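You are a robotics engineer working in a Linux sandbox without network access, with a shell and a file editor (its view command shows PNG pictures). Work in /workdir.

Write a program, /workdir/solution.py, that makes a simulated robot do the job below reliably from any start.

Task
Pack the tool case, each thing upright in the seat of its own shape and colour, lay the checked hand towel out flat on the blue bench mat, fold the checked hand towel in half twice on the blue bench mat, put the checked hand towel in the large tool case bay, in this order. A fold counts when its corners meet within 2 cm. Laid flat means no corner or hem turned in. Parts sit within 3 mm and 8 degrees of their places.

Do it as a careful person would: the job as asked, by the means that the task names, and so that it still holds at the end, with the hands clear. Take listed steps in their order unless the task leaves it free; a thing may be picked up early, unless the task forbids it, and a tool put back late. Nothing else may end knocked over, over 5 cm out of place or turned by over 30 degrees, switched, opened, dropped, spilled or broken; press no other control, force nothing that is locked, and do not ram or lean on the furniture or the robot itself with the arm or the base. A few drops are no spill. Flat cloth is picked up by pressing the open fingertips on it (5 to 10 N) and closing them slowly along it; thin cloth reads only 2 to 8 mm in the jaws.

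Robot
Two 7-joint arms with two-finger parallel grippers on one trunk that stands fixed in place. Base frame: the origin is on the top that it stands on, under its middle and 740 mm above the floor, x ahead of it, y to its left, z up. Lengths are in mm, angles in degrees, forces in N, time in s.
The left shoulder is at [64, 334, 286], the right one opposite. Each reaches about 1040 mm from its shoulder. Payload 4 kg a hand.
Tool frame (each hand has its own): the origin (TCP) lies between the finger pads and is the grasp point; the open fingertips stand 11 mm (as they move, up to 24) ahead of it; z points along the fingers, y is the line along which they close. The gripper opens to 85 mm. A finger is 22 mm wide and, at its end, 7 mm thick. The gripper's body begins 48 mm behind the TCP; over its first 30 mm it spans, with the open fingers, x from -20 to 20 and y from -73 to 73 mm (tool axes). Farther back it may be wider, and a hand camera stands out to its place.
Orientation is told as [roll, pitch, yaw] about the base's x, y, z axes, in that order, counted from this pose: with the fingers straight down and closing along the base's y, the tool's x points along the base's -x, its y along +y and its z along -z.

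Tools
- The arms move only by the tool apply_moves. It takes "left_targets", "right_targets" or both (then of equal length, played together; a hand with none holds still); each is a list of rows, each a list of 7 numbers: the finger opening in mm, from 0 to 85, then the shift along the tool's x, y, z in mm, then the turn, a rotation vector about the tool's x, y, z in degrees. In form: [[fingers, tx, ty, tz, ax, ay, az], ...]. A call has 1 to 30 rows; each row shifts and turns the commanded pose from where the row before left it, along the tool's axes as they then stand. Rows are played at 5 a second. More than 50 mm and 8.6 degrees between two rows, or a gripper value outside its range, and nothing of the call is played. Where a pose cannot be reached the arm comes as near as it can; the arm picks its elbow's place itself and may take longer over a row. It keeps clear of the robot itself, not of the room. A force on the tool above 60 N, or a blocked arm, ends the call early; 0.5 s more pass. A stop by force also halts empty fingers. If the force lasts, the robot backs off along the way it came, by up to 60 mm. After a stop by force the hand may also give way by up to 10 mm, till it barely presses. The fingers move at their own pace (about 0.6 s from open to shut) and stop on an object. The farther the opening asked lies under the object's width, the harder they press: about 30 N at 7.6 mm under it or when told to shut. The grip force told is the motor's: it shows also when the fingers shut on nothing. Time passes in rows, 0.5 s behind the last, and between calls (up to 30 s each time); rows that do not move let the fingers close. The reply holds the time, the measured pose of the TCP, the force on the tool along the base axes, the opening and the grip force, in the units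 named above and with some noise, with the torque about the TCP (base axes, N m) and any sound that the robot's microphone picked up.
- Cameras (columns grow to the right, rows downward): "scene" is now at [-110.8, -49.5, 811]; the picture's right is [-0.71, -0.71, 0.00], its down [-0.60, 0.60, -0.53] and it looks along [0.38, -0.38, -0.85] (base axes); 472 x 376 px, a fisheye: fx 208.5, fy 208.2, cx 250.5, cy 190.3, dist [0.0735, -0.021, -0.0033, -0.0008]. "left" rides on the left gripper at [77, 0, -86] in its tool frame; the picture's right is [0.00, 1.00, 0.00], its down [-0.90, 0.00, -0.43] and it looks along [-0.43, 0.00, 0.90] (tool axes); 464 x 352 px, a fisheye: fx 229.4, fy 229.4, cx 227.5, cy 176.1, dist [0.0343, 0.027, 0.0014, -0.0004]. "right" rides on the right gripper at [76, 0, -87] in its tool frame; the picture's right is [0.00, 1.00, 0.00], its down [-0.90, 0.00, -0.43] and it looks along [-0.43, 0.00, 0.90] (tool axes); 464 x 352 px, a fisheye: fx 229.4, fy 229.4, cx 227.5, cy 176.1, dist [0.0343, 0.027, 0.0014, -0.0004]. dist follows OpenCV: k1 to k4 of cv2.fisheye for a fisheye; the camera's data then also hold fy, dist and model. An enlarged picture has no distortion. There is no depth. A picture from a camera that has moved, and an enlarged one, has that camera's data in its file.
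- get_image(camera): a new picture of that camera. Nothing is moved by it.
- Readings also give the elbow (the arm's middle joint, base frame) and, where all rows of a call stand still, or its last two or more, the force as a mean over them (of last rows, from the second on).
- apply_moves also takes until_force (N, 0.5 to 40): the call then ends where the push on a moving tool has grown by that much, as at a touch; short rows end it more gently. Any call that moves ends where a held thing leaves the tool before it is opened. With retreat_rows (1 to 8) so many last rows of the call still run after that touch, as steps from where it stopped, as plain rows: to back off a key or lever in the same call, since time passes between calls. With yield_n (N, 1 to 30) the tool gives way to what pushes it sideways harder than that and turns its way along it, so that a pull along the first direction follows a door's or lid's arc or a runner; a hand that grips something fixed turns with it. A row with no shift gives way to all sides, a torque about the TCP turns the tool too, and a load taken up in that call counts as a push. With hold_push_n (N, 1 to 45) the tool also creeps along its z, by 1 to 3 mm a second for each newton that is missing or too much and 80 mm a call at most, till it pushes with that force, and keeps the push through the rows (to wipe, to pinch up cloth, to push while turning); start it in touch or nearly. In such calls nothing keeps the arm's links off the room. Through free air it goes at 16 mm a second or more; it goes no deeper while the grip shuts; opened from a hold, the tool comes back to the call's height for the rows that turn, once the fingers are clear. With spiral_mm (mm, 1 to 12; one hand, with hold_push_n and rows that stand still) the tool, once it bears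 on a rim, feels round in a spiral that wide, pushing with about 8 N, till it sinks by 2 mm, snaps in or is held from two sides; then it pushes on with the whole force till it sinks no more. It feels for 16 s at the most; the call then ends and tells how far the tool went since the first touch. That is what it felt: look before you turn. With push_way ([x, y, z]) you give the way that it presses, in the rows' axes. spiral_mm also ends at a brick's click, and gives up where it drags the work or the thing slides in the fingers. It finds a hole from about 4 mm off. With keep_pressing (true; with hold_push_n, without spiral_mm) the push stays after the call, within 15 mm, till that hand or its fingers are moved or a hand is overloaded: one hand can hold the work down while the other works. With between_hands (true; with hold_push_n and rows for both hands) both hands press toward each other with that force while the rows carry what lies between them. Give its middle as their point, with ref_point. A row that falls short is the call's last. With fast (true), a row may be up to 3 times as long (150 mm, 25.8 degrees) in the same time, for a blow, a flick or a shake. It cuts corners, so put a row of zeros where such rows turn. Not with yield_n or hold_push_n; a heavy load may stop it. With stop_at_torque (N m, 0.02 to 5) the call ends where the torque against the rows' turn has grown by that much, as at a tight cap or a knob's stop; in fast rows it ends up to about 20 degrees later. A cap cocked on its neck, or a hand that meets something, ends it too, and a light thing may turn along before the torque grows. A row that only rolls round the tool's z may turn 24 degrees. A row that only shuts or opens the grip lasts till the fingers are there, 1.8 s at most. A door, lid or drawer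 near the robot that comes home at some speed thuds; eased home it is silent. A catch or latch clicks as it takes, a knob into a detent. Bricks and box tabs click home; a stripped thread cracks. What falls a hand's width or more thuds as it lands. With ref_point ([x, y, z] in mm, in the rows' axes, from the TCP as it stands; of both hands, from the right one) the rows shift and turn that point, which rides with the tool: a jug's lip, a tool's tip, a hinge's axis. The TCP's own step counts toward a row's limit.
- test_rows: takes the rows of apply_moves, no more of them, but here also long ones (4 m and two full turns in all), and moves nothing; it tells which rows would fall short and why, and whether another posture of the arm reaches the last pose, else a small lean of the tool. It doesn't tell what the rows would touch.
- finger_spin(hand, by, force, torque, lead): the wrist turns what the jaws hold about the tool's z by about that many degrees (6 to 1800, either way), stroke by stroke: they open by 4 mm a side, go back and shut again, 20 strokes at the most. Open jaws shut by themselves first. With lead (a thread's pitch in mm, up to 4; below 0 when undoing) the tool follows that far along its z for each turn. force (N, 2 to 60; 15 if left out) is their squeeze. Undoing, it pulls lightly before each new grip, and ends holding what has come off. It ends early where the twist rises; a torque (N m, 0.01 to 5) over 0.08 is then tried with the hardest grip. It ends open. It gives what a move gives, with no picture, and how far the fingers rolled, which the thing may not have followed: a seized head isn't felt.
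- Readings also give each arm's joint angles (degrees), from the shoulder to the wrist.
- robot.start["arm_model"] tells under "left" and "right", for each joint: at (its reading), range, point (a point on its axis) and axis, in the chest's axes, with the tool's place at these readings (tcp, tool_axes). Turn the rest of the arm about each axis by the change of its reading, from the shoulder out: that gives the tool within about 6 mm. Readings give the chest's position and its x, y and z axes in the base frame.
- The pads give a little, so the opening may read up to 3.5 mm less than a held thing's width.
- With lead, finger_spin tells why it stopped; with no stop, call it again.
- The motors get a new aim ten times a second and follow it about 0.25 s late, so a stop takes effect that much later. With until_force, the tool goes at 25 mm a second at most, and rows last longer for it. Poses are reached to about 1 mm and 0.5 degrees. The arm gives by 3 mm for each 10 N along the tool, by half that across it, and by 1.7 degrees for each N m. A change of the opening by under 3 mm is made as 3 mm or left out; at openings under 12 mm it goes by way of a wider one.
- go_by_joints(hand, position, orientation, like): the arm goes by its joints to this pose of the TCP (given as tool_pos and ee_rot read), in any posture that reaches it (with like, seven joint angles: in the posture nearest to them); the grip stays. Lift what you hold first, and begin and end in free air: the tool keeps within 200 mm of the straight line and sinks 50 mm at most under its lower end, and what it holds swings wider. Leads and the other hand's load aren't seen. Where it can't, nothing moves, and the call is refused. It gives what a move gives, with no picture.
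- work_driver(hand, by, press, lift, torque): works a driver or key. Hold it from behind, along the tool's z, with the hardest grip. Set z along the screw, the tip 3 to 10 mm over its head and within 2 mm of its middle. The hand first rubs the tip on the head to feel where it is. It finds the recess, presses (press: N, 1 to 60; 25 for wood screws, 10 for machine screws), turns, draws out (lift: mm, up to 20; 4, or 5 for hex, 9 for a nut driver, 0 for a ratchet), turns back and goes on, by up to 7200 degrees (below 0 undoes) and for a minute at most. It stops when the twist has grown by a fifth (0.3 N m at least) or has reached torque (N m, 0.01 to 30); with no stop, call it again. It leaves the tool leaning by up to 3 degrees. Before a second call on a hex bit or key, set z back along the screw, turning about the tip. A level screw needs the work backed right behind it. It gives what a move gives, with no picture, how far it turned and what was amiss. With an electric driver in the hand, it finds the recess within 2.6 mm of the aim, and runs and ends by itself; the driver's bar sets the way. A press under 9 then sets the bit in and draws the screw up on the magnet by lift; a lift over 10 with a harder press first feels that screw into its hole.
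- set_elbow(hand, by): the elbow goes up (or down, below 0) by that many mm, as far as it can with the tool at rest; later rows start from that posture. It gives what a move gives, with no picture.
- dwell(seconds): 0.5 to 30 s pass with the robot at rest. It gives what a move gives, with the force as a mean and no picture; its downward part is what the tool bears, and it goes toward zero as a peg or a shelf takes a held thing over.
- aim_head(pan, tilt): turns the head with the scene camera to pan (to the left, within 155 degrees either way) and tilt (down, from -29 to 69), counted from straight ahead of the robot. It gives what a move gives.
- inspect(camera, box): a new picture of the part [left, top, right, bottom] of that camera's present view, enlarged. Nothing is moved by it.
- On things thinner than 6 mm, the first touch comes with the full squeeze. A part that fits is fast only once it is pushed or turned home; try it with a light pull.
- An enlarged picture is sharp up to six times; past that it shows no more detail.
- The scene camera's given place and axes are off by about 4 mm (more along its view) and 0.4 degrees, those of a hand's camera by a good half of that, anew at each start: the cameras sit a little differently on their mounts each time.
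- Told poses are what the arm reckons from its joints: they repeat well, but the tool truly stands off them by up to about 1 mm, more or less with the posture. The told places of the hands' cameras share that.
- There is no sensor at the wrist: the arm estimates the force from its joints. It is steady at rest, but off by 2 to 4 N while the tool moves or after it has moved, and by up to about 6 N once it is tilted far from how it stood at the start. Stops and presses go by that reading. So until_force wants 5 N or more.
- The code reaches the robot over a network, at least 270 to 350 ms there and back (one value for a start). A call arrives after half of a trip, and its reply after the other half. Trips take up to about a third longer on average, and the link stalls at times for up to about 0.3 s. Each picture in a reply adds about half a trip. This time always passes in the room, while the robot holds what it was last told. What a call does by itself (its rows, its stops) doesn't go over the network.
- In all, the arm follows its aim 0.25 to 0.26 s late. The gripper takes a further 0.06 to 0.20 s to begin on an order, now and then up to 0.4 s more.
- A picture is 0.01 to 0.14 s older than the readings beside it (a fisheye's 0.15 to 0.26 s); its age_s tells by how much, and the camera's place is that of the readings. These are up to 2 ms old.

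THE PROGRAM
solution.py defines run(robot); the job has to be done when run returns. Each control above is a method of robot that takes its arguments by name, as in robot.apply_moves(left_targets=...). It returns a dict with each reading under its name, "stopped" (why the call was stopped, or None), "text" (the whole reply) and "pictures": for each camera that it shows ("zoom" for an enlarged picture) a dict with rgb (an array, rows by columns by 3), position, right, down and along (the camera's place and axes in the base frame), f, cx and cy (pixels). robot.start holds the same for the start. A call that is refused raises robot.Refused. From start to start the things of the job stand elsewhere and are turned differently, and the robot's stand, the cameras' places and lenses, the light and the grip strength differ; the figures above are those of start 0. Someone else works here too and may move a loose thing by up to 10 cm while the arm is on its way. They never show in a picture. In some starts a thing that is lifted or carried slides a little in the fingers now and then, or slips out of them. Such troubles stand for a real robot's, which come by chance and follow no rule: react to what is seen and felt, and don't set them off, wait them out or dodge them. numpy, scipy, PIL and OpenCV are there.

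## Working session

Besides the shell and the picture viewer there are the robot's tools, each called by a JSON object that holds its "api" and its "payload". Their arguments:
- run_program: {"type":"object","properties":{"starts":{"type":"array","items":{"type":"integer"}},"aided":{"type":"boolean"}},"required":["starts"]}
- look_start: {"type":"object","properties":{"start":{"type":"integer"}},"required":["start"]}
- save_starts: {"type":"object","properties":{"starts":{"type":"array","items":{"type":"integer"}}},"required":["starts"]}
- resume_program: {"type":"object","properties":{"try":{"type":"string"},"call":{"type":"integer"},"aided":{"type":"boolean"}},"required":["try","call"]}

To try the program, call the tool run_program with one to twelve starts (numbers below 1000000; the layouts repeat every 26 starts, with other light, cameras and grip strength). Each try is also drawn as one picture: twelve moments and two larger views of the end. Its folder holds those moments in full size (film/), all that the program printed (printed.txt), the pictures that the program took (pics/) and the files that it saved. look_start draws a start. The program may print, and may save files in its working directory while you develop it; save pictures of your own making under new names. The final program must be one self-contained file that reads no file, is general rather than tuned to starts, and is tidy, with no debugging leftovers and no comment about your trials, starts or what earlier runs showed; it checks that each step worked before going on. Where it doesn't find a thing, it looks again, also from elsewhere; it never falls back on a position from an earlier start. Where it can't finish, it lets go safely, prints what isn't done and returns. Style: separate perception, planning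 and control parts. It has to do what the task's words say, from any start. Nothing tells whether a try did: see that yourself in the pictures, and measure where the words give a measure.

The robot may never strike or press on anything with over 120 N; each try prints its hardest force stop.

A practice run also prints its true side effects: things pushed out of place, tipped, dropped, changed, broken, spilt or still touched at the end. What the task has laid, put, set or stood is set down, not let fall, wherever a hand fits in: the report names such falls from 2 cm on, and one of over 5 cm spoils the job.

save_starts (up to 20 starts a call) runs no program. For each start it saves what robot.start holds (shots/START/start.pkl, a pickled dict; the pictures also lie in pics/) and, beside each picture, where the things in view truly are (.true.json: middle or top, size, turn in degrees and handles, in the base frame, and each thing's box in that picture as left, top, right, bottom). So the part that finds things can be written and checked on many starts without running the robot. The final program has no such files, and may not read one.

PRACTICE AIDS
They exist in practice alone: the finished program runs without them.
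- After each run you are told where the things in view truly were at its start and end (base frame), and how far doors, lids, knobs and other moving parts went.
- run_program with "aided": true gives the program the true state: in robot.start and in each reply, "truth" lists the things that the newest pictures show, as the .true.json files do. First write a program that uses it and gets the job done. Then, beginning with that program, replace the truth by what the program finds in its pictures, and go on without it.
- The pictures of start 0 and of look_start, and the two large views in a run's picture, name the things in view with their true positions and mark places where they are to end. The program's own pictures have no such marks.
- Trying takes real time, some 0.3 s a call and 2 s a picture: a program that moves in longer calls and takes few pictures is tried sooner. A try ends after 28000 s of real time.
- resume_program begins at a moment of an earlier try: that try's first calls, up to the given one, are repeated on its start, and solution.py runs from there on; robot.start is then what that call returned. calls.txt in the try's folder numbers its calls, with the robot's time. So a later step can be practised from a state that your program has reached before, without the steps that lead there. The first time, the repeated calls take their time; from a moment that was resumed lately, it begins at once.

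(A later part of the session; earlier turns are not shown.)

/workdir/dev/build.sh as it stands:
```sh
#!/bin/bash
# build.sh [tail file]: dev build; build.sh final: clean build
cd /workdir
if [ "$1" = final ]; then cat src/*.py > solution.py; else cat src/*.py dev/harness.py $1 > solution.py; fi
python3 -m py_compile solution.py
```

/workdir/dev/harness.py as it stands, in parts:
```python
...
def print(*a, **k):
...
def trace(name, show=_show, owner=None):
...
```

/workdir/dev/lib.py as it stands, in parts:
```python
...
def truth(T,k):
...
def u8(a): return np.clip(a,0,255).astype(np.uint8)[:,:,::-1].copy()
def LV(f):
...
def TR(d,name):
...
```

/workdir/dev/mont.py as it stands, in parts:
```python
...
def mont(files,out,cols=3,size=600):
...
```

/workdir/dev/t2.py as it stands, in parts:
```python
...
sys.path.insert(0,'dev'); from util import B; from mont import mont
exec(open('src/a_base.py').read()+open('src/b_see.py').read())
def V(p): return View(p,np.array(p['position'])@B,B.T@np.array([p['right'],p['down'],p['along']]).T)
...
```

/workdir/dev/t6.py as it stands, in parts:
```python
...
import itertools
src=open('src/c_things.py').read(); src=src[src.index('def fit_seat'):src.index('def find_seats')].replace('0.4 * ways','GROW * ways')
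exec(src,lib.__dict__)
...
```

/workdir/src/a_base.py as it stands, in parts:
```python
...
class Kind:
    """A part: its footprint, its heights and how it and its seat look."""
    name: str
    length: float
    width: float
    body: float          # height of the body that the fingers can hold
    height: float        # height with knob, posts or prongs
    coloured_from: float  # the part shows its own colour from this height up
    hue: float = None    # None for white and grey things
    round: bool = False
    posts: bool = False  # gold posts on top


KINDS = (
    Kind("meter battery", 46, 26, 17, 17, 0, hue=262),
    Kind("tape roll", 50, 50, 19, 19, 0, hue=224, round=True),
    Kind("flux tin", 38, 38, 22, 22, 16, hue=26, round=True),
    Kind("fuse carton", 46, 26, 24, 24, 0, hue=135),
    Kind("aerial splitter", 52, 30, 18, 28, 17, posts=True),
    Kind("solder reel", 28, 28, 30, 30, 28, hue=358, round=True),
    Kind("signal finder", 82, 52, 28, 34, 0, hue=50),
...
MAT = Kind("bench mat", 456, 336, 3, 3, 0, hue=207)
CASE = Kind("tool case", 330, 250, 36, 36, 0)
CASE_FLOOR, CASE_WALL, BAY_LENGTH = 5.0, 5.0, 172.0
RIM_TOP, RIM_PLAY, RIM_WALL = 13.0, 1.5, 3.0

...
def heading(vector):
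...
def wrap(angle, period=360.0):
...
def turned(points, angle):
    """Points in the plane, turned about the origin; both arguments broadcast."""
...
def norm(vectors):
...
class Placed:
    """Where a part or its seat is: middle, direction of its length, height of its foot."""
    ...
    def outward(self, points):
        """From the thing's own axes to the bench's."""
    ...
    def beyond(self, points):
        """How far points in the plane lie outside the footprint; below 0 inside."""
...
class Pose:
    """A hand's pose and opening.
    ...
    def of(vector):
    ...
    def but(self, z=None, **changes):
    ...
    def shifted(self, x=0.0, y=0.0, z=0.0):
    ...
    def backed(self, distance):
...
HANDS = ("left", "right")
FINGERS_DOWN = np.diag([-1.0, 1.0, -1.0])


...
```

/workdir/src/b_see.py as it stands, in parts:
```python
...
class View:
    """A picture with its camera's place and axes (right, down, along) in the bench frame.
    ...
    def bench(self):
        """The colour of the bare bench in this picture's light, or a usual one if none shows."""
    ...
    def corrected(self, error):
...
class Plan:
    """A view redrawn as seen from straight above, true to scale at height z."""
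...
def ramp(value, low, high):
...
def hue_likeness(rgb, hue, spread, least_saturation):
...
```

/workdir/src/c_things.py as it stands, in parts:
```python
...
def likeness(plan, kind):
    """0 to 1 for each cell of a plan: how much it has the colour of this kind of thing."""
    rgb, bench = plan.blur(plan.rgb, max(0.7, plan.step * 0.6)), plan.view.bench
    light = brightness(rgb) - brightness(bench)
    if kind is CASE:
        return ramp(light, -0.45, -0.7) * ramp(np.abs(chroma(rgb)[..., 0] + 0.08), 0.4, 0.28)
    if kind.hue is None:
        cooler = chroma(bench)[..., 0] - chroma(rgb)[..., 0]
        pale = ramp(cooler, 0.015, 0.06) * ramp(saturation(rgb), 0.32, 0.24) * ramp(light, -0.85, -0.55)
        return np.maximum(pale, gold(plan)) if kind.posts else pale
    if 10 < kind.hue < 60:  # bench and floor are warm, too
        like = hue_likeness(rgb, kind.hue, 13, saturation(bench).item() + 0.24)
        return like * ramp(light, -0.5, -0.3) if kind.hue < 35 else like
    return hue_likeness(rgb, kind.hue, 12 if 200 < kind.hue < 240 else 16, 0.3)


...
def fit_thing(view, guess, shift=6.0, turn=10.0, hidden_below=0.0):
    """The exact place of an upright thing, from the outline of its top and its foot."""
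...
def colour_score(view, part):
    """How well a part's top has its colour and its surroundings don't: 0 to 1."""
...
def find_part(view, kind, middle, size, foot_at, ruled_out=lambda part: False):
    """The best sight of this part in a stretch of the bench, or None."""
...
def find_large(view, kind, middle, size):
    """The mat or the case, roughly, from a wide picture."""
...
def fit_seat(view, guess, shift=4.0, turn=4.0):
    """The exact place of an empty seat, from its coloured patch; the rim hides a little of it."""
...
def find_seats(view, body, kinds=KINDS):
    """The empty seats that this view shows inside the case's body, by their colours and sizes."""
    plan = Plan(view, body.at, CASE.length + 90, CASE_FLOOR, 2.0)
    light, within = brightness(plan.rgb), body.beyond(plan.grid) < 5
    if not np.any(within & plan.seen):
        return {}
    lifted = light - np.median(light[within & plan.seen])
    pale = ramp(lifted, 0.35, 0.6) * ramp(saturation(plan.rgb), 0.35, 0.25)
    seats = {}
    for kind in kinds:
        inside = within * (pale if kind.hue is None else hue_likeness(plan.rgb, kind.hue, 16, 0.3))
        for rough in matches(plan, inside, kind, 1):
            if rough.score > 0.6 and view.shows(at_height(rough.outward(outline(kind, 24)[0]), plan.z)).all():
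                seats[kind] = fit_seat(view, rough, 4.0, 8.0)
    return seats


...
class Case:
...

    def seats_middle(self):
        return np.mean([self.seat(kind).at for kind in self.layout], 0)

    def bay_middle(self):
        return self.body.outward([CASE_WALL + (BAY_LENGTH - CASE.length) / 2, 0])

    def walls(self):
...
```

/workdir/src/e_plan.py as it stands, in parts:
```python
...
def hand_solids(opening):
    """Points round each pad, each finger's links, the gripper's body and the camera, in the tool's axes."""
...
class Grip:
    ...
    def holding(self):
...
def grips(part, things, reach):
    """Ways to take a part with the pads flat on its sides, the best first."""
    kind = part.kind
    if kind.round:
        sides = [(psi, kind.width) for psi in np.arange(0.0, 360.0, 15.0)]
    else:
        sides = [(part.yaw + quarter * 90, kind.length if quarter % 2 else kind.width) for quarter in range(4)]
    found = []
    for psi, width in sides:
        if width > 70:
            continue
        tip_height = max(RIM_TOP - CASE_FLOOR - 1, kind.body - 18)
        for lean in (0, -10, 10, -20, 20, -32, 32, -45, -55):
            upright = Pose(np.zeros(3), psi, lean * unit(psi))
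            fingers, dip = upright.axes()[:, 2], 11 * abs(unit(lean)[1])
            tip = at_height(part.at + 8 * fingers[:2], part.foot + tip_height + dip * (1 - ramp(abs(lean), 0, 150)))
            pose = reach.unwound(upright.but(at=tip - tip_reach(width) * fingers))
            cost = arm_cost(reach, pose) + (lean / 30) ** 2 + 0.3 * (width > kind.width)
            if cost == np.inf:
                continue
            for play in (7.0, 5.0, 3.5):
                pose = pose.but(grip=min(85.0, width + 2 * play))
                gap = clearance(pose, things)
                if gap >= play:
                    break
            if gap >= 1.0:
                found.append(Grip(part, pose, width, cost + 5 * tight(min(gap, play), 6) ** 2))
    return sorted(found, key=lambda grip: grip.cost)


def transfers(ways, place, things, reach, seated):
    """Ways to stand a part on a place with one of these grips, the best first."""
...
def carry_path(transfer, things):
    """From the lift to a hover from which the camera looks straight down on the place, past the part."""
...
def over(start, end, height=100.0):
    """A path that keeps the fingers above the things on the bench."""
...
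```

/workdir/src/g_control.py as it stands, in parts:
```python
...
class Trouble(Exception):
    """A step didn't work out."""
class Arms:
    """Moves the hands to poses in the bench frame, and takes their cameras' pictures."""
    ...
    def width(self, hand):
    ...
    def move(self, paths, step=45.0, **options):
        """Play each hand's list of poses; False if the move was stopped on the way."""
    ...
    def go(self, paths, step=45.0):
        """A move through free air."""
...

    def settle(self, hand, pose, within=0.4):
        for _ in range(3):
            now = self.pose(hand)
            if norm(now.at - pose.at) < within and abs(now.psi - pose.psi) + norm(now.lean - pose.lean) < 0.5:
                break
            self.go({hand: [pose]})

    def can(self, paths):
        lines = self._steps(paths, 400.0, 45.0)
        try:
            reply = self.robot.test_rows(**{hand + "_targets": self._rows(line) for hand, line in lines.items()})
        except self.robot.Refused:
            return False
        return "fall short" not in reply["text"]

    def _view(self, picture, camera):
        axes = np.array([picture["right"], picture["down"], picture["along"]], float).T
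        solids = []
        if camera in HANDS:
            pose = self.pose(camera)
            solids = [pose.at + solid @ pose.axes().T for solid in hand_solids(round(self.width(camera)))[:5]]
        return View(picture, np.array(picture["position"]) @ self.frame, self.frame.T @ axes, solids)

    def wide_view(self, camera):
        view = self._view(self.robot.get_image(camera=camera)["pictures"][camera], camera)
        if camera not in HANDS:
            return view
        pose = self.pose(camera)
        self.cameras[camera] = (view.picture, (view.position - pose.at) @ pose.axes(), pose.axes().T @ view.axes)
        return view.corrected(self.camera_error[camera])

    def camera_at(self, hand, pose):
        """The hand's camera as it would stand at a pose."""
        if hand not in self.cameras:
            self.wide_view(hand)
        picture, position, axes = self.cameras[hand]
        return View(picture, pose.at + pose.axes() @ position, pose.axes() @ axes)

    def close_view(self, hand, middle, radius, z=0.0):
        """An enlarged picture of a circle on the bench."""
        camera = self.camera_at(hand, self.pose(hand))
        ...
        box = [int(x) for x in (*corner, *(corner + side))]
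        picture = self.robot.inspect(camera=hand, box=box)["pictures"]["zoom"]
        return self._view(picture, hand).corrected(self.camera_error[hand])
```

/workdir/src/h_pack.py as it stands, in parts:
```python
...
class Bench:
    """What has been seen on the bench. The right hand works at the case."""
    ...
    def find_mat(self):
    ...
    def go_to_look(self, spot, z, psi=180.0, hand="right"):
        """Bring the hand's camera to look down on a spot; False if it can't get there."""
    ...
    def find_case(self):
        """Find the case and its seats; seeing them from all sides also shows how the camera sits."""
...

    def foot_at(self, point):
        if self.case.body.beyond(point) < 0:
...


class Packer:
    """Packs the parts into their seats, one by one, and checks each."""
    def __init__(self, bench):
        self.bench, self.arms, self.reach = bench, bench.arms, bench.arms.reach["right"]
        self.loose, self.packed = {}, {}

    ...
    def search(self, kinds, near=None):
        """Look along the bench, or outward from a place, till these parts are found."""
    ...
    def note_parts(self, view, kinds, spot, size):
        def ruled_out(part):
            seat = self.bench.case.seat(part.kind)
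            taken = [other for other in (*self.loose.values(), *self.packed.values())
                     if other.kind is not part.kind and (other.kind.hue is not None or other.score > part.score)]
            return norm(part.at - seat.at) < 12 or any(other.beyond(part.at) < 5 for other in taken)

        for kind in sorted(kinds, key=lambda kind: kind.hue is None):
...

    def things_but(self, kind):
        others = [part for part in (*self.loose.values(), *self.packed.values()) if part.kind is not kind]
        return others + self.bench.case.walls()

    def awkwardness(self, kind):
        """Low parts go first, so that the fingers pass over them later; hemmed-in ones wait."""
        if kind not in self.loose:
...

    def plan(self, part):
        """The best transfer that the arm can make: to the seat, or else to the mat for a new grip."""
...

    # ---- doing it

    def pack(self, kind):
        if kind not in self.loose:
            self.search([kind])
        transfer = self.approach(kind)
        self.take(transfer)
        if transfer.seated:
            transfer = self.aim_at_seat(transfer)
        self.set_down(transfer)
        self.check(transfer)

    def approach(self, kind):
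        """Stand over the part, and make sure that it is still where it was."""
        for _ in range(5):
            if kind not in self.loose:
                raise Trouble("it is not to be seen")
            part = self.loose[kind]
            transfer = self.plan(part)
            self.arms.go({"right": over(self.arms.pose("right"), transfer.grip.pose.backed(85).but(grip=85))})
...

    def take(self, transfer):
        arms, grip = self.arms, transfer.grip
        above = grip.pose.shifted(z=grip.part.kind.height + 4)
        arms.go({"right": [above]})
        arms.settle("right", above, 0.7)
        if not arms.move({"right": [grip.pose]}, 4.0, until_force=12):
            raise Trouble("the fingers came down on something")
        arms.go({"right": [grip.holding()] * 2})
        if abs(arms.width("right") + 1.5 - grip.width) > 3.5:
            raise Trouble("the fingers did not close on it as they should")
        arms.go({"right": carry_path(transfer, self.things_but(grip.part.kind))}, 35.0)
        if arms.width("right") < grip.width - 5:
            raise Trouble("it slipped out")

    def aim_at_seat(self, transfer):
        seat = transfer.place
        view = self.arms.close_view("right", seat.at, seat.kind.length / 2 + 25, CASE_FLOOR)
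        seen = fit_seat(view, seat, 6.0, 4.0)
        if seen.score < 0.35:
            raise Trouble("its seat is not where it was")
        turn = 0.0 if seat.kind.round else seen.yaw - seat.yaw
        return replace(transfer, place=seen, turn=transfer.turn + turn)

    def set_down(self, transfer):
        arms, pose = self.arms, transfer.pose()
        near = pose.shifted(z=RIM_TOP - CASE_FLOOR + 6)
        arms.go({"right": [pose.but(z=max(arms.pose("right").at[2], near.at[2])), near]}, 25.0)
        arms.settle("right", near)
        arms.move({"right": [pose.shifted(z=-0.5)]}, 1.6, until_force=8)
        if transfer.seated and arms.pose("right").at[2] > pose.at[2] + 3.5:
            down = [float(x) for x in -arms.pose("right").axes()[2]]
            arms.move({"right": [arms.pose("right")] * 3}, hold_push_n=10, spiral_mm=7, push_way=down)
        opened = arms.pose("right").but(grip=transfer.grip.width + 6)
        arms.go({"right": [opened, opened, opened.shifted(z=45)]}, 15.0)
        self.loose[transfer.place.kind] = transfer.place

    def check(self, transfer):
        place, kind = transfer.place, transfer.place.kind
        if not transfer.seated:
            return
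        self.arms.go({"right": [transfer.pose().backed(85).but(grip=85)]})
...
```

```bash
cd /workdir; python3 - <<'EOF'
import re
def sub(f,a,b):
    s=open(f).read(); assert s.count(a)==1,(f,a,s.count(a)); open(f,'w').write(s.replace(a,b))
sub('src/a_base.py','RIM_TOP, RIM_PLAY, RIM_WALL = 13.0, 1.5, 3.0','RIM_TOP, RIM_PLAY = 15.0, 1.5')
sub('src/a_base.py','FINGERS_DOWN = np.diag([-1.0, 1.0, -1.0])','FINGERS_DOWN = np.diag([-1.0, 1.0, -1.0])\nHAND_CAMERA = np.array([75.7, 0.0, -86.2])')
sub('src/c_things.py','    return hue_likeness(rgb, kind.hue, 12 if 200 < kind.hue < 240 else 16, 0.3)','    glare = ramp(light, -0.6, -0.3)\n    return hue_likeness(rgb, kind.hue, 12 if 200 < kind.hue < 240 else 16, 0.32 - 0.17 * glare)')
EOF
cat > dev/t7.py <<'EOF'
from lib import *
import sys
# all views of a run: find every part whose truth is in view; report misses and false finds
for run in sys.argv[1:]:
  seen=set()
  for f in sorted(glob.glob(f'runs/{run}/views/*.pkl')):
    d=LV(f)
    if not d['who'].startswith('approach'): continue
    mid=np.array(d['args'][1]); 
    ks=[k for k in KINDS if TR(d,k.name) is not None and norm(TR(d,k.name)[:2]-mid)<15]
    if not ks: print(f,'none'); continue
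    k=ks[0]; t=TR(d,k.name); key=(k.name,int(t[0]),int(t[1]))
    if key in seen: continue
    seen.add(key)
    v=d['view']; P=Pose.of(d['pose']['right']); 
    p=find_part(v,k,mid,k.length+70,lambda a:max(0,round(t[2]-k.height/2)))
    print(f[-8:],k.name,t[:3],None if p is None else (p.at-t[:2],round(wrap(p.yaw-t[3],180),1),round(p.score,2),round(colour_score(v,p),2)))
EOF
python3 dev/t7.py 016_start6 016_start2
```

```text
0031.pkl meter battery [ 858.12 -195.09    9.  ] (array([-0.2 ,  2.15]), np.float64(-0.5), np.float32(0.73), np.float32(0.97))
0093.pkl tape roll [ 602.1  -224.39   10.  ] (array([-1.72,  0.8 ]), np.float64(-6.9), np.float32(0.83), np.float32(1.0))
0112.pkl flux tin [ 610.7 -155.1   11. ] (array([-0.39,  0.36]), np.float64(-76.9), np.float32(0.83), np.float32(0.99))
0191.pkl fuse carton [ 778.26 -167.39   12.  ] None
0238.pkl aerial splitter [ 701.82 -213.94   14.  ] (array([-1.91,  0.53]), np.float64(0.0), np.float32(0.78), np.float32(0.91))
0256.pkl solder reel [ 530.71 -206.6    15.  ] (array([-1.36, -0.62]), np.float64(-78.9), np.float32(0.79), np.float32(0.87))
0341.pkl power adaptor [ 976.93 -188.2    23.  ] (array([0.  , 0.31]), np.float64(-0.6), np.float32(0.77), np.float32(0.99))
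0359.pkl signal finder [ 418.3  -197.23   17.  ] (array([ 1.91, -0.46]), np.float64(-0.7), np.float32(0.62), np.float32(0.88))
0418.pkl signal finder [569.94   6.18  20.  ] (array([-0.49, -0.25]), np.float64(0.0), np.float32(0.85), np.float32(1.0))
0073.pkl meter battery [ 922.64 -170.69    9.  ] (array([ 3.25, -1.11]), np.float64(0.1), np.float32(0.66), np.float32(1.0))
0093.pkl tape roll [ 823.91 -206.77   10.  ] (array([ 1.51, -1.48]), np.float64(53.6), np.float32(0.79), np.float32(1.0))
0112.pkl flux tin [ 412.66 -151.11   11.  ] (array([5.44, 0.08]), np.float64(57.6), np.float32(0.69), np.float32(1.0))
0128.pkl fuse carton [ 775.33 -139.24   12.  ] (array([ 0.79, -0.19]), np.float64(-0.3), np.float32(0.61), np.float32(1.0))
0175.pkl aerial splitter [ 683.17 -202.86   14.  ] (array([ 1.55, -1.12]), np.float64(-0.4), np.float32(0.77), np.float32(0.86))
0194.pkl flux tin [572.02   6.34  14.  ] (array([ 1.53, -1.18]), np.float64(57.6), np.float32(0.89), np.float32(0.99))
0217.pkl solder reel [ 494.11 -168.19   15.  ] (array([ 2.54, -2.09]), np.float64(-79.4), np.float32(0.78), np.float32(0.88))
0283.pkl power adaptor [ 990.61 -181.5    23.  ] (array([ 2.51, -1.25]), np.float64(0.5), np.float32(0.79), np.float32(0.98))
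0303.pkl aerial splitter [890.69  39.09  19.  ] (array([ 2.3 , -2.08]), np.float64(0.5), np.float32(0.85), np.float32(0.89))
0325.pkl flux tin [958.32 -21.93  16.  ] (array([ 1.73, -0.26]), np.float64(53.6), np.float32(0.87), np.float32(1.0))
0387.pkl aerial splitter [889.99  38.38  19.  ] (array([ 1.25, -2.19]), np.float64(0.8), np.float32(0.8), np.float32(0.88))
0407.pkl flux tin [573.43   6.35  14.  ] (array([ 2.46, -0.46]), np.float64(54.6), np.float32(0.84), np.float32(0.94))
0486.pkl flux tin [572.72   7.05  14.  ] (array([ 2.61, -0.92]), np.float64(53.6), np.float32(0.86), np.float32(0.97))
0564.pkl flux tin [574.13   7.06  14.  ] (array([ 2.7 , -0.79]), np.float64(53.6), np.float32(0.86), np.float32(0.96))
0625.pkl flux tin [574.12   8.48  14.  ] (array([ 2.58, -1.24]), np.float64(52.6), np.float32(0.88), np.float32(0.99))
0784.pkl signal finder [ 582.68 -192.29   17.  ] (array([ 2.13, -2.25]), np.float64(0.0), np.float32(0.79), np.float32(1.0))
```

```bash
cd /workdir; cat dev/mont.py; cat > dev/t8.py <<'EOF'
from lib import *
K={k.name.split()[1]:k for k in KINDS}
ims=[]
for f,n in (('016_start6/views/0191','carton'),('016_start2/views/0128','carton'),('016_start2/views/0073','battery'),('016_start2/views/0112','tin')):
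    d=LV(f'runs/{f}.pkl'); v=d['view']; k=K[n]; t=TR(d,k.name)
    pl=Plan(v,t[:2],k.length+70,k.body,0.5); L=likeness(pl,k)
    ims+=[u8(v.rgb),u8(pl.rgb),u8(np.dstack([L*255]*3))]
    hsv=cv2.cvtColor(pl.rgb,cv2.COLOR_RGB2HSV); m=Placed(k,t[:2],t[3]).beyond(pl.grid)<-2
    print(n,np.percentile(hsv[m],[10,50,90],axis=0),v.bench)
mont([cv2.resize(i,(300,300)) for i in ims],6)
EOF
python3 dev/t8.py
```

```text
import sys,cv2,numpy as np
def mont(files,out,cols=3,size=600):
    ims=[]
    for f in files:
        im=cv2.imread(f) if isinstance(f,str) else f
        s=size/max(im.shape[:2]); im=cv2.resize(im,None,fx=s,fy=s,interpolation=cv2.INTER_AREA if s<1 else cv2.INTER_CUBIC)
        if isinstance(f,str): cv2.putText(im,f.split('/')[-1][:-4],(4,16),0,0.55,(0,255,255),1,cv2.LINE_AA)
        ims.append(im)
    H=max(i.shape[0] for i in ims); W=max(i.shape[1] for i in ims)
    ims=[cv2.copyMakeBorder(i,0,H-i.shape[0],0,W-i.shape[1],0) for i in ims]
    cols=min(cols,len(ims))
    while len(ims)%cols: ims.append(np.zeros_like(ims[0]))
    cv2.imwrite(out,np.vstack([np.hstack(ims[i:i+cols]) for i in range(0,len(ims),cols)]))
if __name__=='__main__':
    mont(sys.argv[3:],'/workdir/view/a.png',int(sys.argv[1]),int(sys.argv[2]))
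carton [[ 38.18   0.06 147.22]
 [107.87   0.27 209.68]
 [118.41   0.3  255.  ]] [[[238. 218. 182.]]]
carton [[ 13.22   0.   213.98]
 [125.23   0.2  238.44]
 [131.88   0.33 255.  ]] [[[254. 249. 222.]]]
battery [[265.4    0.1  212.76]
 [267.5    0.33 234.3 ]
 [275.99   0.41 254.39]] [[[253. 241. 215.]]]
tin [[ 25.04   0.28 236.4 ]
 [ 30.52   0.63 254.52]
 [ 33.     0.67 255.  ]] [[[254. 238. 210.]]]Traceback (most recent call last):
  File "/workdir/dev/t8.py", line 10, in <module>
    mont([cv2.resize(i,(300,300)) for i in ims],6)
    ~~~~^^^^^^^^^^^^^^^^^^^^^^^^^^^^^^^^^^^^^^^^^^
  File "/workdir/dev/mont.py", line 13, in mont
    cv2.imwrite(out,np.vstack([np.hstack(ims[i:i+cols]) for i in range(0,len(ims),cols)]))
    ~~~~~~~~~~~^^^^^^^^^^^^^^^^^^^^^^^^^^^^^^^^^^^^^^^^^^^^^^^^^^^^^^^^^^^^^^^^^^^^^^^^^^^
cv2.error: OpenCV(4.12.0) :-1: error: (-5:Bad argument) in function 'imwrite'
> Overload resolution failed:
>  - Expected 'filename' to be a str or path-like object
>  - Expected 'filename' to be a str or path-like object
```

```bash
cd /workdir; sed -i "s/^mont(.*/mont(ims,'view\/a.png',6,240)/" dev/t8.py; python3 dev/t8.py >/dev/null
```

```text
(no output)
```

View /workdir/view/a.png

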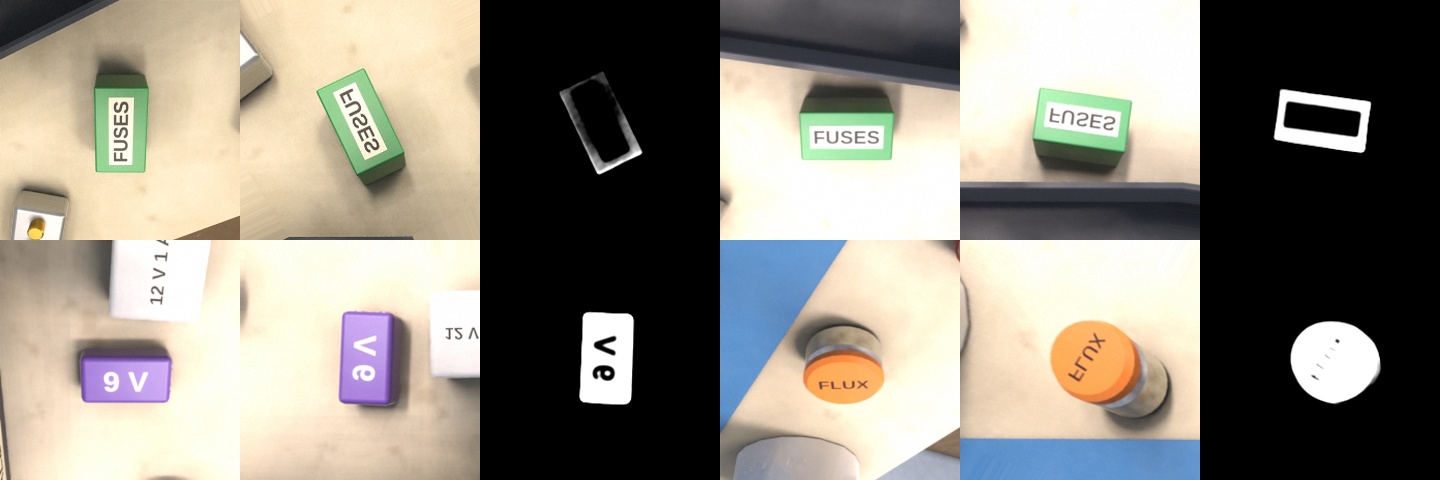

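```bash
cd /workdir; cat > dev/ed.py <<'EOF'
def sub(f,a,b):
    f='/workdir/src/'+f if '/' not in f else f
    s=open(f).read(); assert s.count(a)==1,(f,a,s.count(a)); open(f,'w').write(s.replace(a,b))
def between(f,a,b,new):
    f='/workdir/src/'+f if '/' not in f else f
    s=open(f).read(); assert s.count(a)==1,(f,a,s.count(a)); i=s.index(a); j=s.index(b,i+1) if b else len(s); open(f,'w').write(s[:i]+new+s[j:])
EOF
python3 - <<'EOF'
import sys; sys.path.insert(0,'dev')
from ed import *
sub('a_base.py','''    hue: float = None    # None for white and grey things
''','''    hue: float = None    # None for white and grey things
    spread: float = 13   # how far the hue strays with the light
''')
sub('a_base.py','hue=262)','hue=268, spread=24)')
sub('a_base.py','hue=135)','hue=128, spread=36)')
sub('a_base.py','hue=358, round','hue=357, spread=17, round')
sub('c_things.py','like = hue_likeness(rgb, kind.hue, 13, ','like = hue_likeness(rgb, kind.hue, kind.spread, ')
sub('c_things.py','kind.hue, 12 if 200 < kind.hue < 240 else 16, 0.32 - 0.17 * glare)','kind.hue, kind.spread, 0.32 - 0.17 * glare * (kind.hue < 300))')
sub('c_things.py','hue_likeness(plan.rgb, kind.hue, 16, 0.3))','hue_likeness(plan.rgb, kind.hue, max(16, kind.spread), 0.3))')
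between('c_things.py','    def seats_middle(self):','    def bay_middle','''    def follow(self, seen):
        """Take the case to be where these seats, or the parts in them, are seen."""
        known, found = (np.array([place.at for place in places]) for places in
                        ([self.seat(place.kind) for place in seen], seen))
        a, b = known - known.mean(0), found - found.mean(0)
        turn = heading(np.array([np.sum(a * b) + 2000, np.sum(a[:, 0] * b[:, 1] - a[:, 1] * b[:, 0])]))
        at = found.mean(0) + turned(self.body.at - known.mean(0), turn)
        self.body = replace(self.body, at=at, yaw=self.body.yaw + turn)

''')
sub('e_plan.py','tip_height = max(RIM_TOP - CASE_FLOOR - 1, kind.body - 18)','tip_height = np.clip(kind.body - 10, 8, 11.5)')
between('g_control.py','    def settle(self','    def can(','''    def rest(self):
        self.state = self.robot.dwell(seconds=0.5)

    def settle(self, hand, pose):
        """Go to a pose, and once more if the hand comes to rest beside it."""
        for _ in range(3):
            self.go({hand: [pose]}, 25.0)
            now = self.pose(hand)
            if norm((now.at - pose.at)[:2]) < 0.8 and abs(now.psi - pose.psi) < 1:
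                break

''')
between('g_control.py','    def _view(self','    def close_view','''    def _view(self, picture, camera):
        axes = self.frame.T @ np.array([picture["right"], picture["down"], picture["along"]], float).T
        if camera not in HANDS:
            return View(picture, np.array(picture["position"]) @ self.frame, axes)
        pose = self.pose(camera)
        solids = [pose.at + solid @ pose.axes().T for solid in hand_solids(round(self.width(camera)))[:5]]
        view = View(picture, pose.at + pose.axes() @ HAND_CAMERA, axes, solids)
        return view.corrected(self.camera_error[camera])

    def wide_view(self, camera):
        self.rest()
        view = self._view(self.robot.get_image(camera=camera)["pictures"][camera], camera)
        if camera in HANDS:
            self.cameras[camera] = (view.picture, self.pose(camera).axes().T @ view.axes)
        return view

    def camera_at(self, hand, pose):
        """The hand's camera as it would stand at a pose."""
        if hand not in self.cameras:
            self.wide_view(hand)
        picture, axes = self.cameras[hand]
        return View(picture, pose.at + pose.axes() @ HAND_CAMERA, pose.axes() @ axes)

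''')
sub('g_control.py','''        picture = self.robot.inspect(camera=hand, box=box)["pictures"]["zoom"]
        return self._view(picture, hand).corrected(self.camera_error[hand])''','''        self.rest()
        return self._view(self.robot.inspect(camera=hand, box=box)["pictures"]["zoom"], hand)''')

sub('h_pack.py','''    def foot_at(self, point):''','''    def find_case_again(self):
        """Look where the case has got to."""
        case = self.case
        if not self.go_to_look(case.body.at - (110, 40), 330, 270):
            raise Trouble("the case is out of reach")
        view = self.arms.wide_view("right")
        body = find_large(view, CASE, case.body.at, 700)
        if not body:
            raise Trouble("the case is not to be seen")
        body = fit_thing(view, body, 15.0, 4.0)
        case.body = replace(body, yaw=case.body.yaw + wrap(body.yaw - case.body.yaw, 180))
        seats = [seat for kind, seat in find_seats(view, body, list(case.layout)).items()
                 if norm(seat.at - case.seat(kind).at) < 15]
        if seats:
            case.follow(seats)

    def foot_at(self, point):''')
between('h_pack.py','    def things_but(self','    def awkwardness','''    def things_but(self, kind):
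        case = self.bench.case
        parts = [*self.loose.values(), *map(case.seat, self.packed)]
        return [part for part in parts if part.kind is not kind] + case.walls()

''')
sub('h_pack.py','self.loose, self.packed = {}, {}','self.loose, self.packed = {}, set()')
sub('h_pack.py','''            taken = [other for other in (*self.loose.values(), *self.packed.values())
                     if other.kind is not part.kind and (other.kind.hue is not None or other.score > part.score)]
            return norm(part.at - seat.at) < 12 or any(other.beyond(part.at) < 5 for other in taken)
''','''            taken = [other for other in self.things_but(part.kind) if other.kind.hue is not None
                     or other.kind in self.packed or other.score > part.score]
            return norm(part.at - seat.at) < 12 or any(other.beyond(part.at) < 5 for other in taken)
''')
between('h_pack.py','    def plan(self, part):','    # ---- doing it','''    def resting_place(self, kind):
        """A free spot on the mat, where a part can be gripped anew."""
        things = self.things_but(kind)
        return max((Placed(kind, self.bench.mat.outward([x, y]), 0.0, MAT.height) for x in (150, 60) for y in (-40, 40)),
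                   key=lambda spot: min(70.0, *(thing.beyond(spot.at) for thing in things)))

    def plan(self, part):
        """The best transfer that the arm can make: to the seat, or else to the mat for a new grip."""
        things = self.things_but(part.kind)
        ways = grips(part, things, self.reach)
        found = transfers(ways, self.bench.case.seat(part.kind), things, self.reach, True)[:8]
        found += [replace(way, cost=way.cost + 3)
                  for way in transfers(ways, self.resting_place(part.kind), things, self.reach, False)[:14]]
        for transfer in sorted(found, key=lambda way: way.cost):
            grip = transfer.grip.pose
            path = over(self.arms.pose("right"), grip.backed(85)) + [grip] + carry_path(transfer, things)
            if self.arms.can({"right": path + [transfer.pose()]}):
                return transfer
        raise Trouble("no grip is in reach")

''')
between('h_pack.py','    def pack(self, kind):','    def approach(','''    def pack(self, kind):
        if kind not in self.loose:
            self.search([kind])
        transfer = self.approach(kind)
        self.take(transfer)
        if not transfer.seated:
            self.lower(transfer)
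            return self.release(transfer)
        aimed = self.aim_at_seat(transfer)
        if aimed and self.lower(aimed) < 6.5:
            self.release(aimed)
            return self.check(aimed)
        self.put_by(transfer)
        self.bench.find_case_again()
        raise Trouble("it didn't go into its seat")

''')
between('h_pack.py','    def take(self, transfer):',None,'''    def take(self, transfer):
        arms, grip = self.arms, transfer.grip
        arms.settle("right", grip.pose.shifted(z=grip.part.kind.height + 4))
        if not arms.move({"right": [grip.pose]}, 4.0, until_force=12):
            raise Trouble("the fingers came down on something")
        arms.go({"right": [grip.holding()] * 2})
        if abs(arms.width("right") + 1.5 - grip.width) > 3.5:
            raise Trouble("the fingers did not close on it as they should")
        path = carry_path(transfer, self.things_but(grip.part.kind))
        arms.go({"right": path}, 35.0)
        self.still_holding(transfer)

    def still_holding(self, transfer):
        if self.arms.width("right") < transfer.grip.width - 5:
            raise Trouble("it slipped out")

    def aim_at_seat(self, transfer):
        """The transfer as it has to be for the seat that is now seen, or None."""
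        seat = transfer.place
        view = self.arms.close_view("right", seat.at, seat.kind.length / 2 + 25, CASE_FLOOR)
        seen = fit_seat(view, seat, 6.0, 4.0)
        if seen.score < 0.35:
            return None
        self.bench.case.follow([seen])
        turn = 0.0 if seat.kind.round else seen.yaw - seat.yaw
        return replace(transfer, place=seen, turn=transfer.turn + turn)

    def lower(self, transfer):
        """Bring the part down till it touches; tells how far above its place that was."""
        arms, pose = self.arms, transfer.pose()
        near = pose.shifted(z=RIM_TOP - CASE_FLOOR + 9)
        arms.go({"right": [pose.but(z=max(arms.pose("right").at[2], near.at[2]))]}, 25.0)
        arms.settle("right", near)
        self.still_holding(transfer)
        arms.move({"right": [pose.shifted(z=-1.0)]}, 1.8, until_force=7)
        return arms.pose("right").at[2] - pose.at[2]

    def release(self, transfer):
        opened = self.arms.pose("right").but(grip=transfer.grip.width + 6)
        self.arms.go({"right": [opened, opened, opened.shifted(z=45)]}, 15.0)
        self.loose[transfer.place.kind] = transfer.place

    def put_by(self, transfer):
        """Stand the part that is held on the mat."""
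        spot = self.resting_place(transfer.place.kind)
        aside = replace(transfer, place=replace(spot, yaw=transfer.place.yaw), seated=False)
        high = transfer.pose().at[2] + 55
        self.arms.go({"right": [self.arms.pose("right").but(z=high), aside.pose().but(z=high),
                                aside.pose().shifted(z=25)]}, 30.0)
        self.lower(aside)
        self.release(aside)

    def check(self, transfer):
        place, kind = transfer.place, transfer.place.kind
        self.arms.go({"right": [transfer.pose().backed(85).but(grip=85)]})
        view = self.arms.close_view("right", place.at, kind.length / 2 + 25, place.foot + kind.body)
        seen = fit_thing(view, place, 8.0, 10.0, RIM_TOP)
        if seen.score < 0.3 or norm(seen.at - place.at) > 3.5 or abs(seen.yaw - place.yaw) > 6:
            self.loose[kind] = replace(seen, foot=CASE_FLOOR + 3)
            raise Trouble("it doesn't sit in its seat")
        del self.loose[kind]
        self.packed.add(kind)

    def let_go(self):
        pose = self.arms.pose("right")
        opened = pose.but(grip=min(85.0, self.arms.width("right") + 10))
        self.arms.move({"right": [opened, opened.but(z=max(pose.at[2], 110))]}, 25.0)
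        self.arms.move({"right": [self.arms.pose("right").but(grip=85)]})
''')
EOF
cat > dev/tail_pack.py <<'EOF'
trace('lower',lambda h:f'contact {h:.1f}',Packer)
def dev(robot):
    arms=Arms(robot); bench=Bench(arms); bench.find_mat(); bench.find_case()
    print('left',[k.name for k in Packer(bench).run()])
EOF
dev/build.sh dev/tail_pack.py; python3 dev/t7.py 016_start6 | grep carton
```

```text
0191.pkl fuse carton [ 778.26 -167.39   12.  ] (array([-0.15,  0.51]), np.float64(-0.5), np.float32(0.72), np.float32(1.0))
```

{"api": "run_program", "payload": {"starts": [0,1,2,3,4,5], "aided": true}}

```text
start 0: the program ran to its end; ended at 1079 s after 1261 calls; force stops 0; side effects: none; picture: runs/018_start0/film.png
truly, at the start (base frame, mm): solder reel middle [179.0, -442.0, 15.0], turned -141.0 degrees; signal finder middle [254.0, -512.0, 17.0], turned 32.0 degrees; flux tin middle [318.0, -644.0, 11.0], turned -67.0 degrees; aerial splitter middle [394.0, -606.0, 14.0], turned -60.0 degrees; fuse carton middle [450.0, -668.0, 12.0], turned -24.0 degrees; tape roll middle [467.0, -747.0, 10.0], turned -41.0 degrees; meter battery middle [501.0, -810.0, 9.0], turned -27.0 degrees; power adaptor middle [587.0, -825.0, 23.0], turned 40.0 degrees; checked hand towel middle [729.0, -229.0, 20.0], its own corners [[720.0, -305.0, 1.0], [607.0, -207.0, 2.0], [681.0, -145.0, 23.0], [842.0, -226.0, 1.0]], 26% lying open; blue bench mat top [332.0, -269.0, 3.0], turned -45.0 degrees; large tool case bay top [552.0, -530.0, 5.0], turned -45.0 degrees
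truly, at the end (base frame, mm): solder reel middle [405.0, -282.0, 18.0], turned 145.0 degrees; signal finder middle [705.0, -575.0, 22.0], turned -45.0 degrees; flux tin middle [664.0, -705.0, 16.0], turned -67.0 degrees; aerial splitter middle [394.0, -606.0, 14.0], turned -60.0 degrees; fuse carton middle [347.0, -338.0, 15.0], turned 45.0 degrees; tape roll middle [411.0, -404.0, 13.0], turned -40.0 degrees; meter battery middle [622.0, -646.0, 14.0], turned -45.0 degrees; power adaptor middle [587.0, -825.0, 23.0], turned 40.0 degrees; checked hand towel middle [729.0, -229.0, 20.0], its own corners [[720.0, -305.0, 1.0], [607.0, -207.0, 2.0], [681.0, -145.0, 23.0], [842.0, -226.0, 1.0]], 26% lying open; blue bench mat top [332.0, -269.0, 3.0], turned -45.0 degrees; large tool case bay top [552.0, -530.0, 5.0], turned -45.0 degrees; lamp starter middle [-7.0, -78.0, 17.0], turned -45.0 degrees; blue t-shirt middle [-140.0, 128.0, 22.0], its own corners (two of the hem, then the upper outer ends) [[-159.0, 76.0, 3.0], [-141.0, 135.0, 2.0], [-73.0, 108.0, 1.0], [-252.0, 179.0, 2.0]], the middle of its top edge [-133.0, 185.0, 2.0], 22% lying open
tape roll: it didn't go into its seat
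fuse carton: the fingers did not close on it as they should
tape roll: no grip is in reach
aerial splitter: no grip is in reach
solder reel: it didn't go into its seat
tape roll: it is not to be seen
aerial splitter: no grip is in reach
power adaptor: no grip is in reach
solder reel: no grip is in reach
fuse carton: no grip is in reach
aerial splitter: no grip is in reach
power adaptor: no grip is in reach
solder reel: no grip is in reach
fuse carton: no grip is in reach
aerial splitter: no grip is in reach
power adaptor: no grip is in reach
solder reel: no grip is in reach
fuse carton: no grip is in reach
aerial splitter: no grip is in reach
power adaptor: no grip is in reach
solder reel: no grip is in reach
fuse carton: no grip is in reach
aerial splitter: no grip is in reach
power adaptor: no grip is in reach
solder reel: no grip is in reach
fuse carton: no grip is in reach
aerial splitter: no grip is in reach
power adaptor: no grip is in reach
solder reel: no grip is in reach
power adaptor: no grip is in reach
tape roll: it is not to be seen
tape roll: it is not to be seen
tape roll: no grip is in reach
tape roll: no grip is in reach
left ['tape roll', 'fuse carton', 'aerial splitter', 'solder reel', 'power adaptor']

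start 1: the program ran to its end; ended at 686 s after 460 calls; force stops 0; side effects: none; picture: runs/018_start1/film.png
truly, at the start (base frame, mm): solder reel middle [183.0, -431.0, 15.0], turned -160.0 degrees; signal finder middle [272.0, -546.0, 17.0], turned 46.0 degrees; flux tin middle [234.0, -493.0, 11.0], turned 138.0 degrees; aerial splitter middle [393.0, -630.0, 14.0], turned 12.0 degrees; fuse carton middle [331.0, -584.0, 12.0], turned 70.0 degrees; tape roll middle [453.0, -687.0, 10.0], turned -71.0 degrees; meter battery middle [506.0, -786.0, 9.0], turned 42.0 degrees; power adaptor middle [582.0, -822.0, 23.0], turned 143.0 degrees; checked hand towel middle [736.0, -272.0, 18.0], its own corners [[732.0, -341.0, 1.0], [607.0, -272.0, 2.0], [673.0, -214.0, 22.0], [891.0, -256.0, 25.0]], 31% lying open; blue bench mat top [332.0, -269.0, 3.0], turned -45.0 degrees; large tool case bay top [552.0, -530.0, 5.0], turned -45.0 degrees; tool case middle [605.0, -583.0, 18.0], turned -45.0 degrees
truly, at the end (base frame, mm): solder reel middle [630.0, -738.0, 20.0], turned -70.0 degrees; signal finder middle [705.0, -575.0, 22.0], turned 135.0 degrees; flux tin middle [234.0, -493.0, 11.0], turned 138.0 degrees; aerial splitter middle [413.0, -403.0, 17.0], turned -45.0 degrees; fuse carton middle [331.0, -584.0, 12.0], turned 70.0 degrees; tape roll middle [705.0, -659.0, 15.0], turned -73.0 degrees; meter battery middle [623.0, -645.0, 14.0], turned -45.0 degrees; power adaptor middle [588.0, -684.0, 28.0], turned 135.0 degrees; checked hand towel middle [736.0, -272.0, 18.0], its own corners [[732.0, -341.0, 1.0], [607.0, -272.0, 2.0], [673.0, -214.0, 22.0], [891.0, -256.0, 25.0]], 31% lying open; blue bench mat top [332.0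, -269.0, 3.0], turned -45.0 degrees; large tool case bay top [552.0, -530.0, 5.0], turned -45.0 degrees; tool case middle [605.0, -583.0, 18.0], turned -45.0 degrees
flux tin: the fingers came down on something
fuse carton: the fingers came down on something
flux tin: the fingers came down on something
fuse carton: the fingers came down on something
flux tin: the fingers came down on something
fuse carton: the fingers came down on something
flux tin: the fingers came down on something
fuse carton: the fingers came down on something
flux tin: the fingers came down on something
fuse carton: the fingers came down on something
flux tin: the fingers came down on something
fuse carton: the fingers came down on something
flux tin: the fingers came down on something
fuse carton: the fingers came down on something
left ['flux tin', 'fuse carton', 'aerial splitter']

start 2: the program ran to its end; ended at 408 s after 256 calls; force stops 0; side effects: none; picture: runs/018_start2/film.png
truly, at the start (base frame, mm): solder reel middle [227.0, -470.0, 15.0], turned -146.0 degrees; signal finder middle [272.0, -550.0, 17.0], turned 72.0 degrees; flux tin middle [182.0, -400.0, 11.0], turned -103.0 degrees; aerial splitter middle [335.0, -629.0, 14.0], turned -76.0 degrees; fuse carton middle [445.0, -650.0, 12.0], turned -127.0 degrees; tape roll middle [431.0, -732.0, 10.0], turned -99.0 degrees; meter battery middle [526.0, -777.0, 9.0], turned -133.0 degrees; power adaptor middle [566.0, -833.0, 23.0], turned -47.0 degrees; checked hand towel middle [669.0, -272.0, 19.0], its own corners [[649.0, -323.0, 1.0], [561.0, -227.0, 2.0], [594.0, -211.0, 1.0], [771.0, -286.0, 1.0]], 21% lying open; blue bench mat top [332.0, -269.0, 3.0], turned -45.0 degrees; large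 tool case bay top [552.0, -530.0, 5.0], turned -45.0 degrees
truly, at the end (base frame, mm): solder reel middle [630.0, -739.0, 20.0], turned -72.0 degrees; signal finder middle [704.0, -575.0, 22.0], turned 135.0 degrees; flux tin middle [664.0, -706.0, 16.0], turned -13.0 degrees; aerial splitter middle [658.0, -614.0, 19.0], turned -45.0 degrees; fuse carton middle [757.0, -619.0, 17.0], turned -45.0 degrees; tape roll middle [706.0, -661.0, 15.0], turned -99.0 degrees; meter battery middle [623.0, -647.0, 14.0], turned -45.0 degrees; power adaptor middle [590.0, -685.0, 28.0], turned -45.0 degrees; checked hand towel middle [669.0, -272.0, 19.0], its own corners [[649.0, -323.0, 1.0], [561.0, -227.0, 2.0], [594.0, -211.0, 1.0], [771.0, -286.0, 1.0]], 21% lying open; blue bench mat top [332.0, -269.0, 3.0], turned -45.0 degrees; large tool case bay top [552.0, -530.0, 5.0], turned -45.0 degrees; tool case middle [605.0, -583.0, 18.0], turned -45.0 degrees
flux tin: it didn't go into its seat
left []

start 3: the program ran to its end; ended at 356 s after 247 calls; force stops 0; side effects: none; picture: runs/018_start3/film.png
truly, at the start (base frame, mm): solder reel middle [172.0, -413.0, 15.0], turned -13.0 degrees; signal finder middle [259.0, -521.0, 17.0], turned 127.0 degrees; flux tin middle [306.0, -597.0, 11.0], turned 53.0 degrees; aerial splitter middle [379.0, -615.0, 14.0], turned -105.0 degrees; fuse carton middle [410.0, -684.0, 12.0], turned -62.0 degrees; tape roll middle [449.0, -745.0, 10.0], turned -56.0 degrees; meter battery middle [540.0, -761.0, 9.0], turned 41.0 degrees; power adaptor middle [590.0, -827.0, 23.0], turned 50.0 degrees; checked hand towel middle [703.0, -238.0, 23.0], its own corners [[706.0, -314.0, 1.0],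 [574.0, -245.0, 2.0], [639.0, -192.0, 8.0], [803.0, -220.0, 1.0]], 23% lying open; blue bench mat top [332.0, -269.0, 3.0], turned -45.0 degrees; large tool case bay top [552.0, -530.0, 5.0], turned -45.0 degrees; tool case middle [605.0, -583.0, 18.0], turned -45.0 degrees
truly, at the end (base frame, mm): solder reel middle [630.0, -738.0, 20.0], turned 32.0 degrees; signal finder middle [704.0, -574.0, 22.0], turned 135.0 degrees; flux tin middle [665.0, -705.0, 16.0], turned 54.0 degrees; aerial splitter middle [659.0, -614.0, 19.0], turned -45.0 degrees; fuse carton middle [758.0, -619.0, 17.0], turned -44.0 degrees; tape roll middle [705.0, -661.0, 20.0], turned -60.0 degrees; meter battery middle [624.0, -646.0, 14.0], turned -44.0 degrees; power adaptor middle [589.0, -684.0, 28.0], turned 135.0 degrees; checked hand towel middle [703.0, -238.0, 23.0], its own corners [[706.0, -314.0, 1.0], [574.0, -245.0, 2.0], [639.0, -192.0, 8.0], [803.0, -220.0, 1.0]], 23% lying open; blue bench mat top [332.0, -269.0, 3.0], turned -45.0 degrees; large tool case bay top [552.0, -530.0, 5.0], turned -45.0 degrees; tool case middle [605.0, -583.0, 18.0], turned -45.0 degrees
tape roll: a move was stopped: stopped in row 5 (right hand): the held thing left the tool; the commanded pose is now the measured one
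power adaptor: it doesn't stay in one place
left []

start 4: the program ran to its end; ended at 110 s after 82 calls; force stops 0; side effects: none; picture: runs/018_start4/film.png
truly, at the start (base frame, mm): solder reel middle [238.0, -555.0, 15.0], turned 25.0 degrees; signal finder middle [226.0, -458.0, 17.0], turned 139.0 degrees; flux tin middle [379.0, -594.0, 11.0], turned 162.0 degrees; aerial splitter middle [161.0, -483.0, 14.0], turned 138.0 degrees; fuse carton middle [413.0, -667.0, 12.0], turned 30.0 degrees; tape roll middle [446.0, -738.0, 10.0], turned -50.0 degrees; meter battery middle [519.0, -757.0, 9.0], turned 53.0 degrees; power adaptor middle [572.0, -847.0, 23.0], turned 123.0 degrees; checked hand towel middle [736.0, -211.0, 25.0], its own corners [[736.0, -271.0, 1.0], [607.0, -192.0, 2.0], [699.0, -164.0, 23.0], [861.0, -225.0, 52.0]], 21% lying open; blue bench mat top [332.0, -269.0, 3.0], turned -45.0 degrees; large tool case bay top [552.0, -530.0, 5.0], turned -45.0 degrees
truly, at the end (base frame, mm): solder reel middle [238.0, -555.0, 15.0], turned 25.0 degrees; signal finder middle [226.0, -458.0, 17.0], turned 139.0 degrees; flux tin middle [379.0, -594.0, 11.0], turned 162.0 degrees; aerial splitter middle [161.0, -483.0, 14.0], turned 138.0 degrees; fuse carton middle [413.0, -667.0, 12.0], turned 30.0 degrees; tape roll middle [446.0, -738.0, 10.0], turned -50.0 degrees; meter battery middle [519.0, -757.0, 9.0], turned 53.0 degrees; power adaptor middle [572.0, -847.0, 23.0], turned 123.0 degrees; checked hand towel middle [736.0, -211.0, 25.0], its own corners [[736.0, -271.0, 1.0], [607.0, -192.0, 2.0], [699.0, -164.0, 23.0], [861.0, -225.0, 52.0]], 21% lying open; blue bench mat top [332.0, -269.0,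 3.0], turned -45.0 degrees; large tool case bay top [552.0, -530.0, 5.0], turned -45.0 degrees; tool case middle [605.0, -583.0, 18.0], turned -45.0 degrees
       ~~~~~~~~~~~~~~~~~^^
  File "solution.py", line 1004, in run
    self.search(wanted)
    ~~~~~~~~~~~^^^^^^^^
  File "solution.py", line 1035, in search
    if self.bench.go_to_look(spot, 200):
       ~~~~~~~~~~~~~~~~~~~~~^^^^^^^^^^^
  File "solution.py", line 942, in go_to_look
    arms.go({hand: path})
    ~~~~~~~^^^^^^^^^^^^^^
  File "solution.py", line 854, in go
    raise Trouble(f"a move was stopped: {self.state['stopped']}")
<run_path>.Trouble: a move was stopped: stopped in row 14 (left hand): the arm was blocked (hand on the other arm); the commanded pose is now the measured one

start 5: the program ran to its end; ended at 332 s after 201 calls; force stops 0; side effects: none; picture: runs/018_start5/film.png
truly, at the start (base frame, mm): solder reel middle [184.0, -495.0, 15.0], turned 69.0 degrees; signal finder middle [256.0, -540.0, 17.0], turned 43.0 degrees; flux tin middle [287.0, -605.0, 11.0], turned -20.0 degrees; aerial splitter middle [351.0, -658.0, 14.0], turned 45.0 degrees; fuse carton middle [383.0, -687.0, 12.0], turned 138.0 degrees; tape roll middle [455.0, -695.0, 10.0], turned -132.0 degrees; meter battery middle [491.0, -750.0, 9.0], turned 70.0 degrees; power adaptor middle [558.0, -808.0, 23.0], turned 44.0 degrees; checked hand towel middle [696.0, -190.0, 22.0], its own corners [[689.0, -255.0, 1.0], [564.0, -183.0, 2.0], [660.0, -127.0, 1.0], [811.0, -204.0, 1.0]], 27% lying open; blue bench mat top [332.0, -269.0, 3.0], turned -45.0 degrees; large tool case bay top [552.0, -530.0, 5.0], turned -45.0 degrees
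truly, at the end (base frame, mm): solder reel middle [631.0, -739.0, 20.0], turned -21.0 degrees; signal finder middle [704.0, -576.0, 22.0], turned -45.0 degrees; flux tin middle [664.0, -705.0, 16.0], turned -20.0 degrees; aerial splitter middle [658.0, -615.0, 19.0], turned 135.0 degrees; fuse carton middle [756.0, -620.0, 17.0], turned 134.0 degrees; tape roll middle [704.0, -661.0, 15.0], turned -132.0 degrees; meter battery middle [623.0, -646.0, 14.0], turned 135.0 degrees; power adaptor middle [587.0, -685.0, 28.0], turned -45.0 degrees; checked hand towel middle [696.0, -190.0, 22.0], its own corners [[689.0, -255.0, 1.0], [564.0, -183.0, 2.0], [660.0, -127.0, 1.0], [811.0, -204.0, 1.0]], 27% lying open; blue bench mat top [332.0, -269.0, 3.0], turned -45.0 degrees; large tool case bay top [552.0, -530.0, 5.0], turned -45.0 degrees; tool case middle [605.0, -583.0, 18.0], turned -45.0 degrees
aerial splitter: the fingers did not close on it as they should
left []
```

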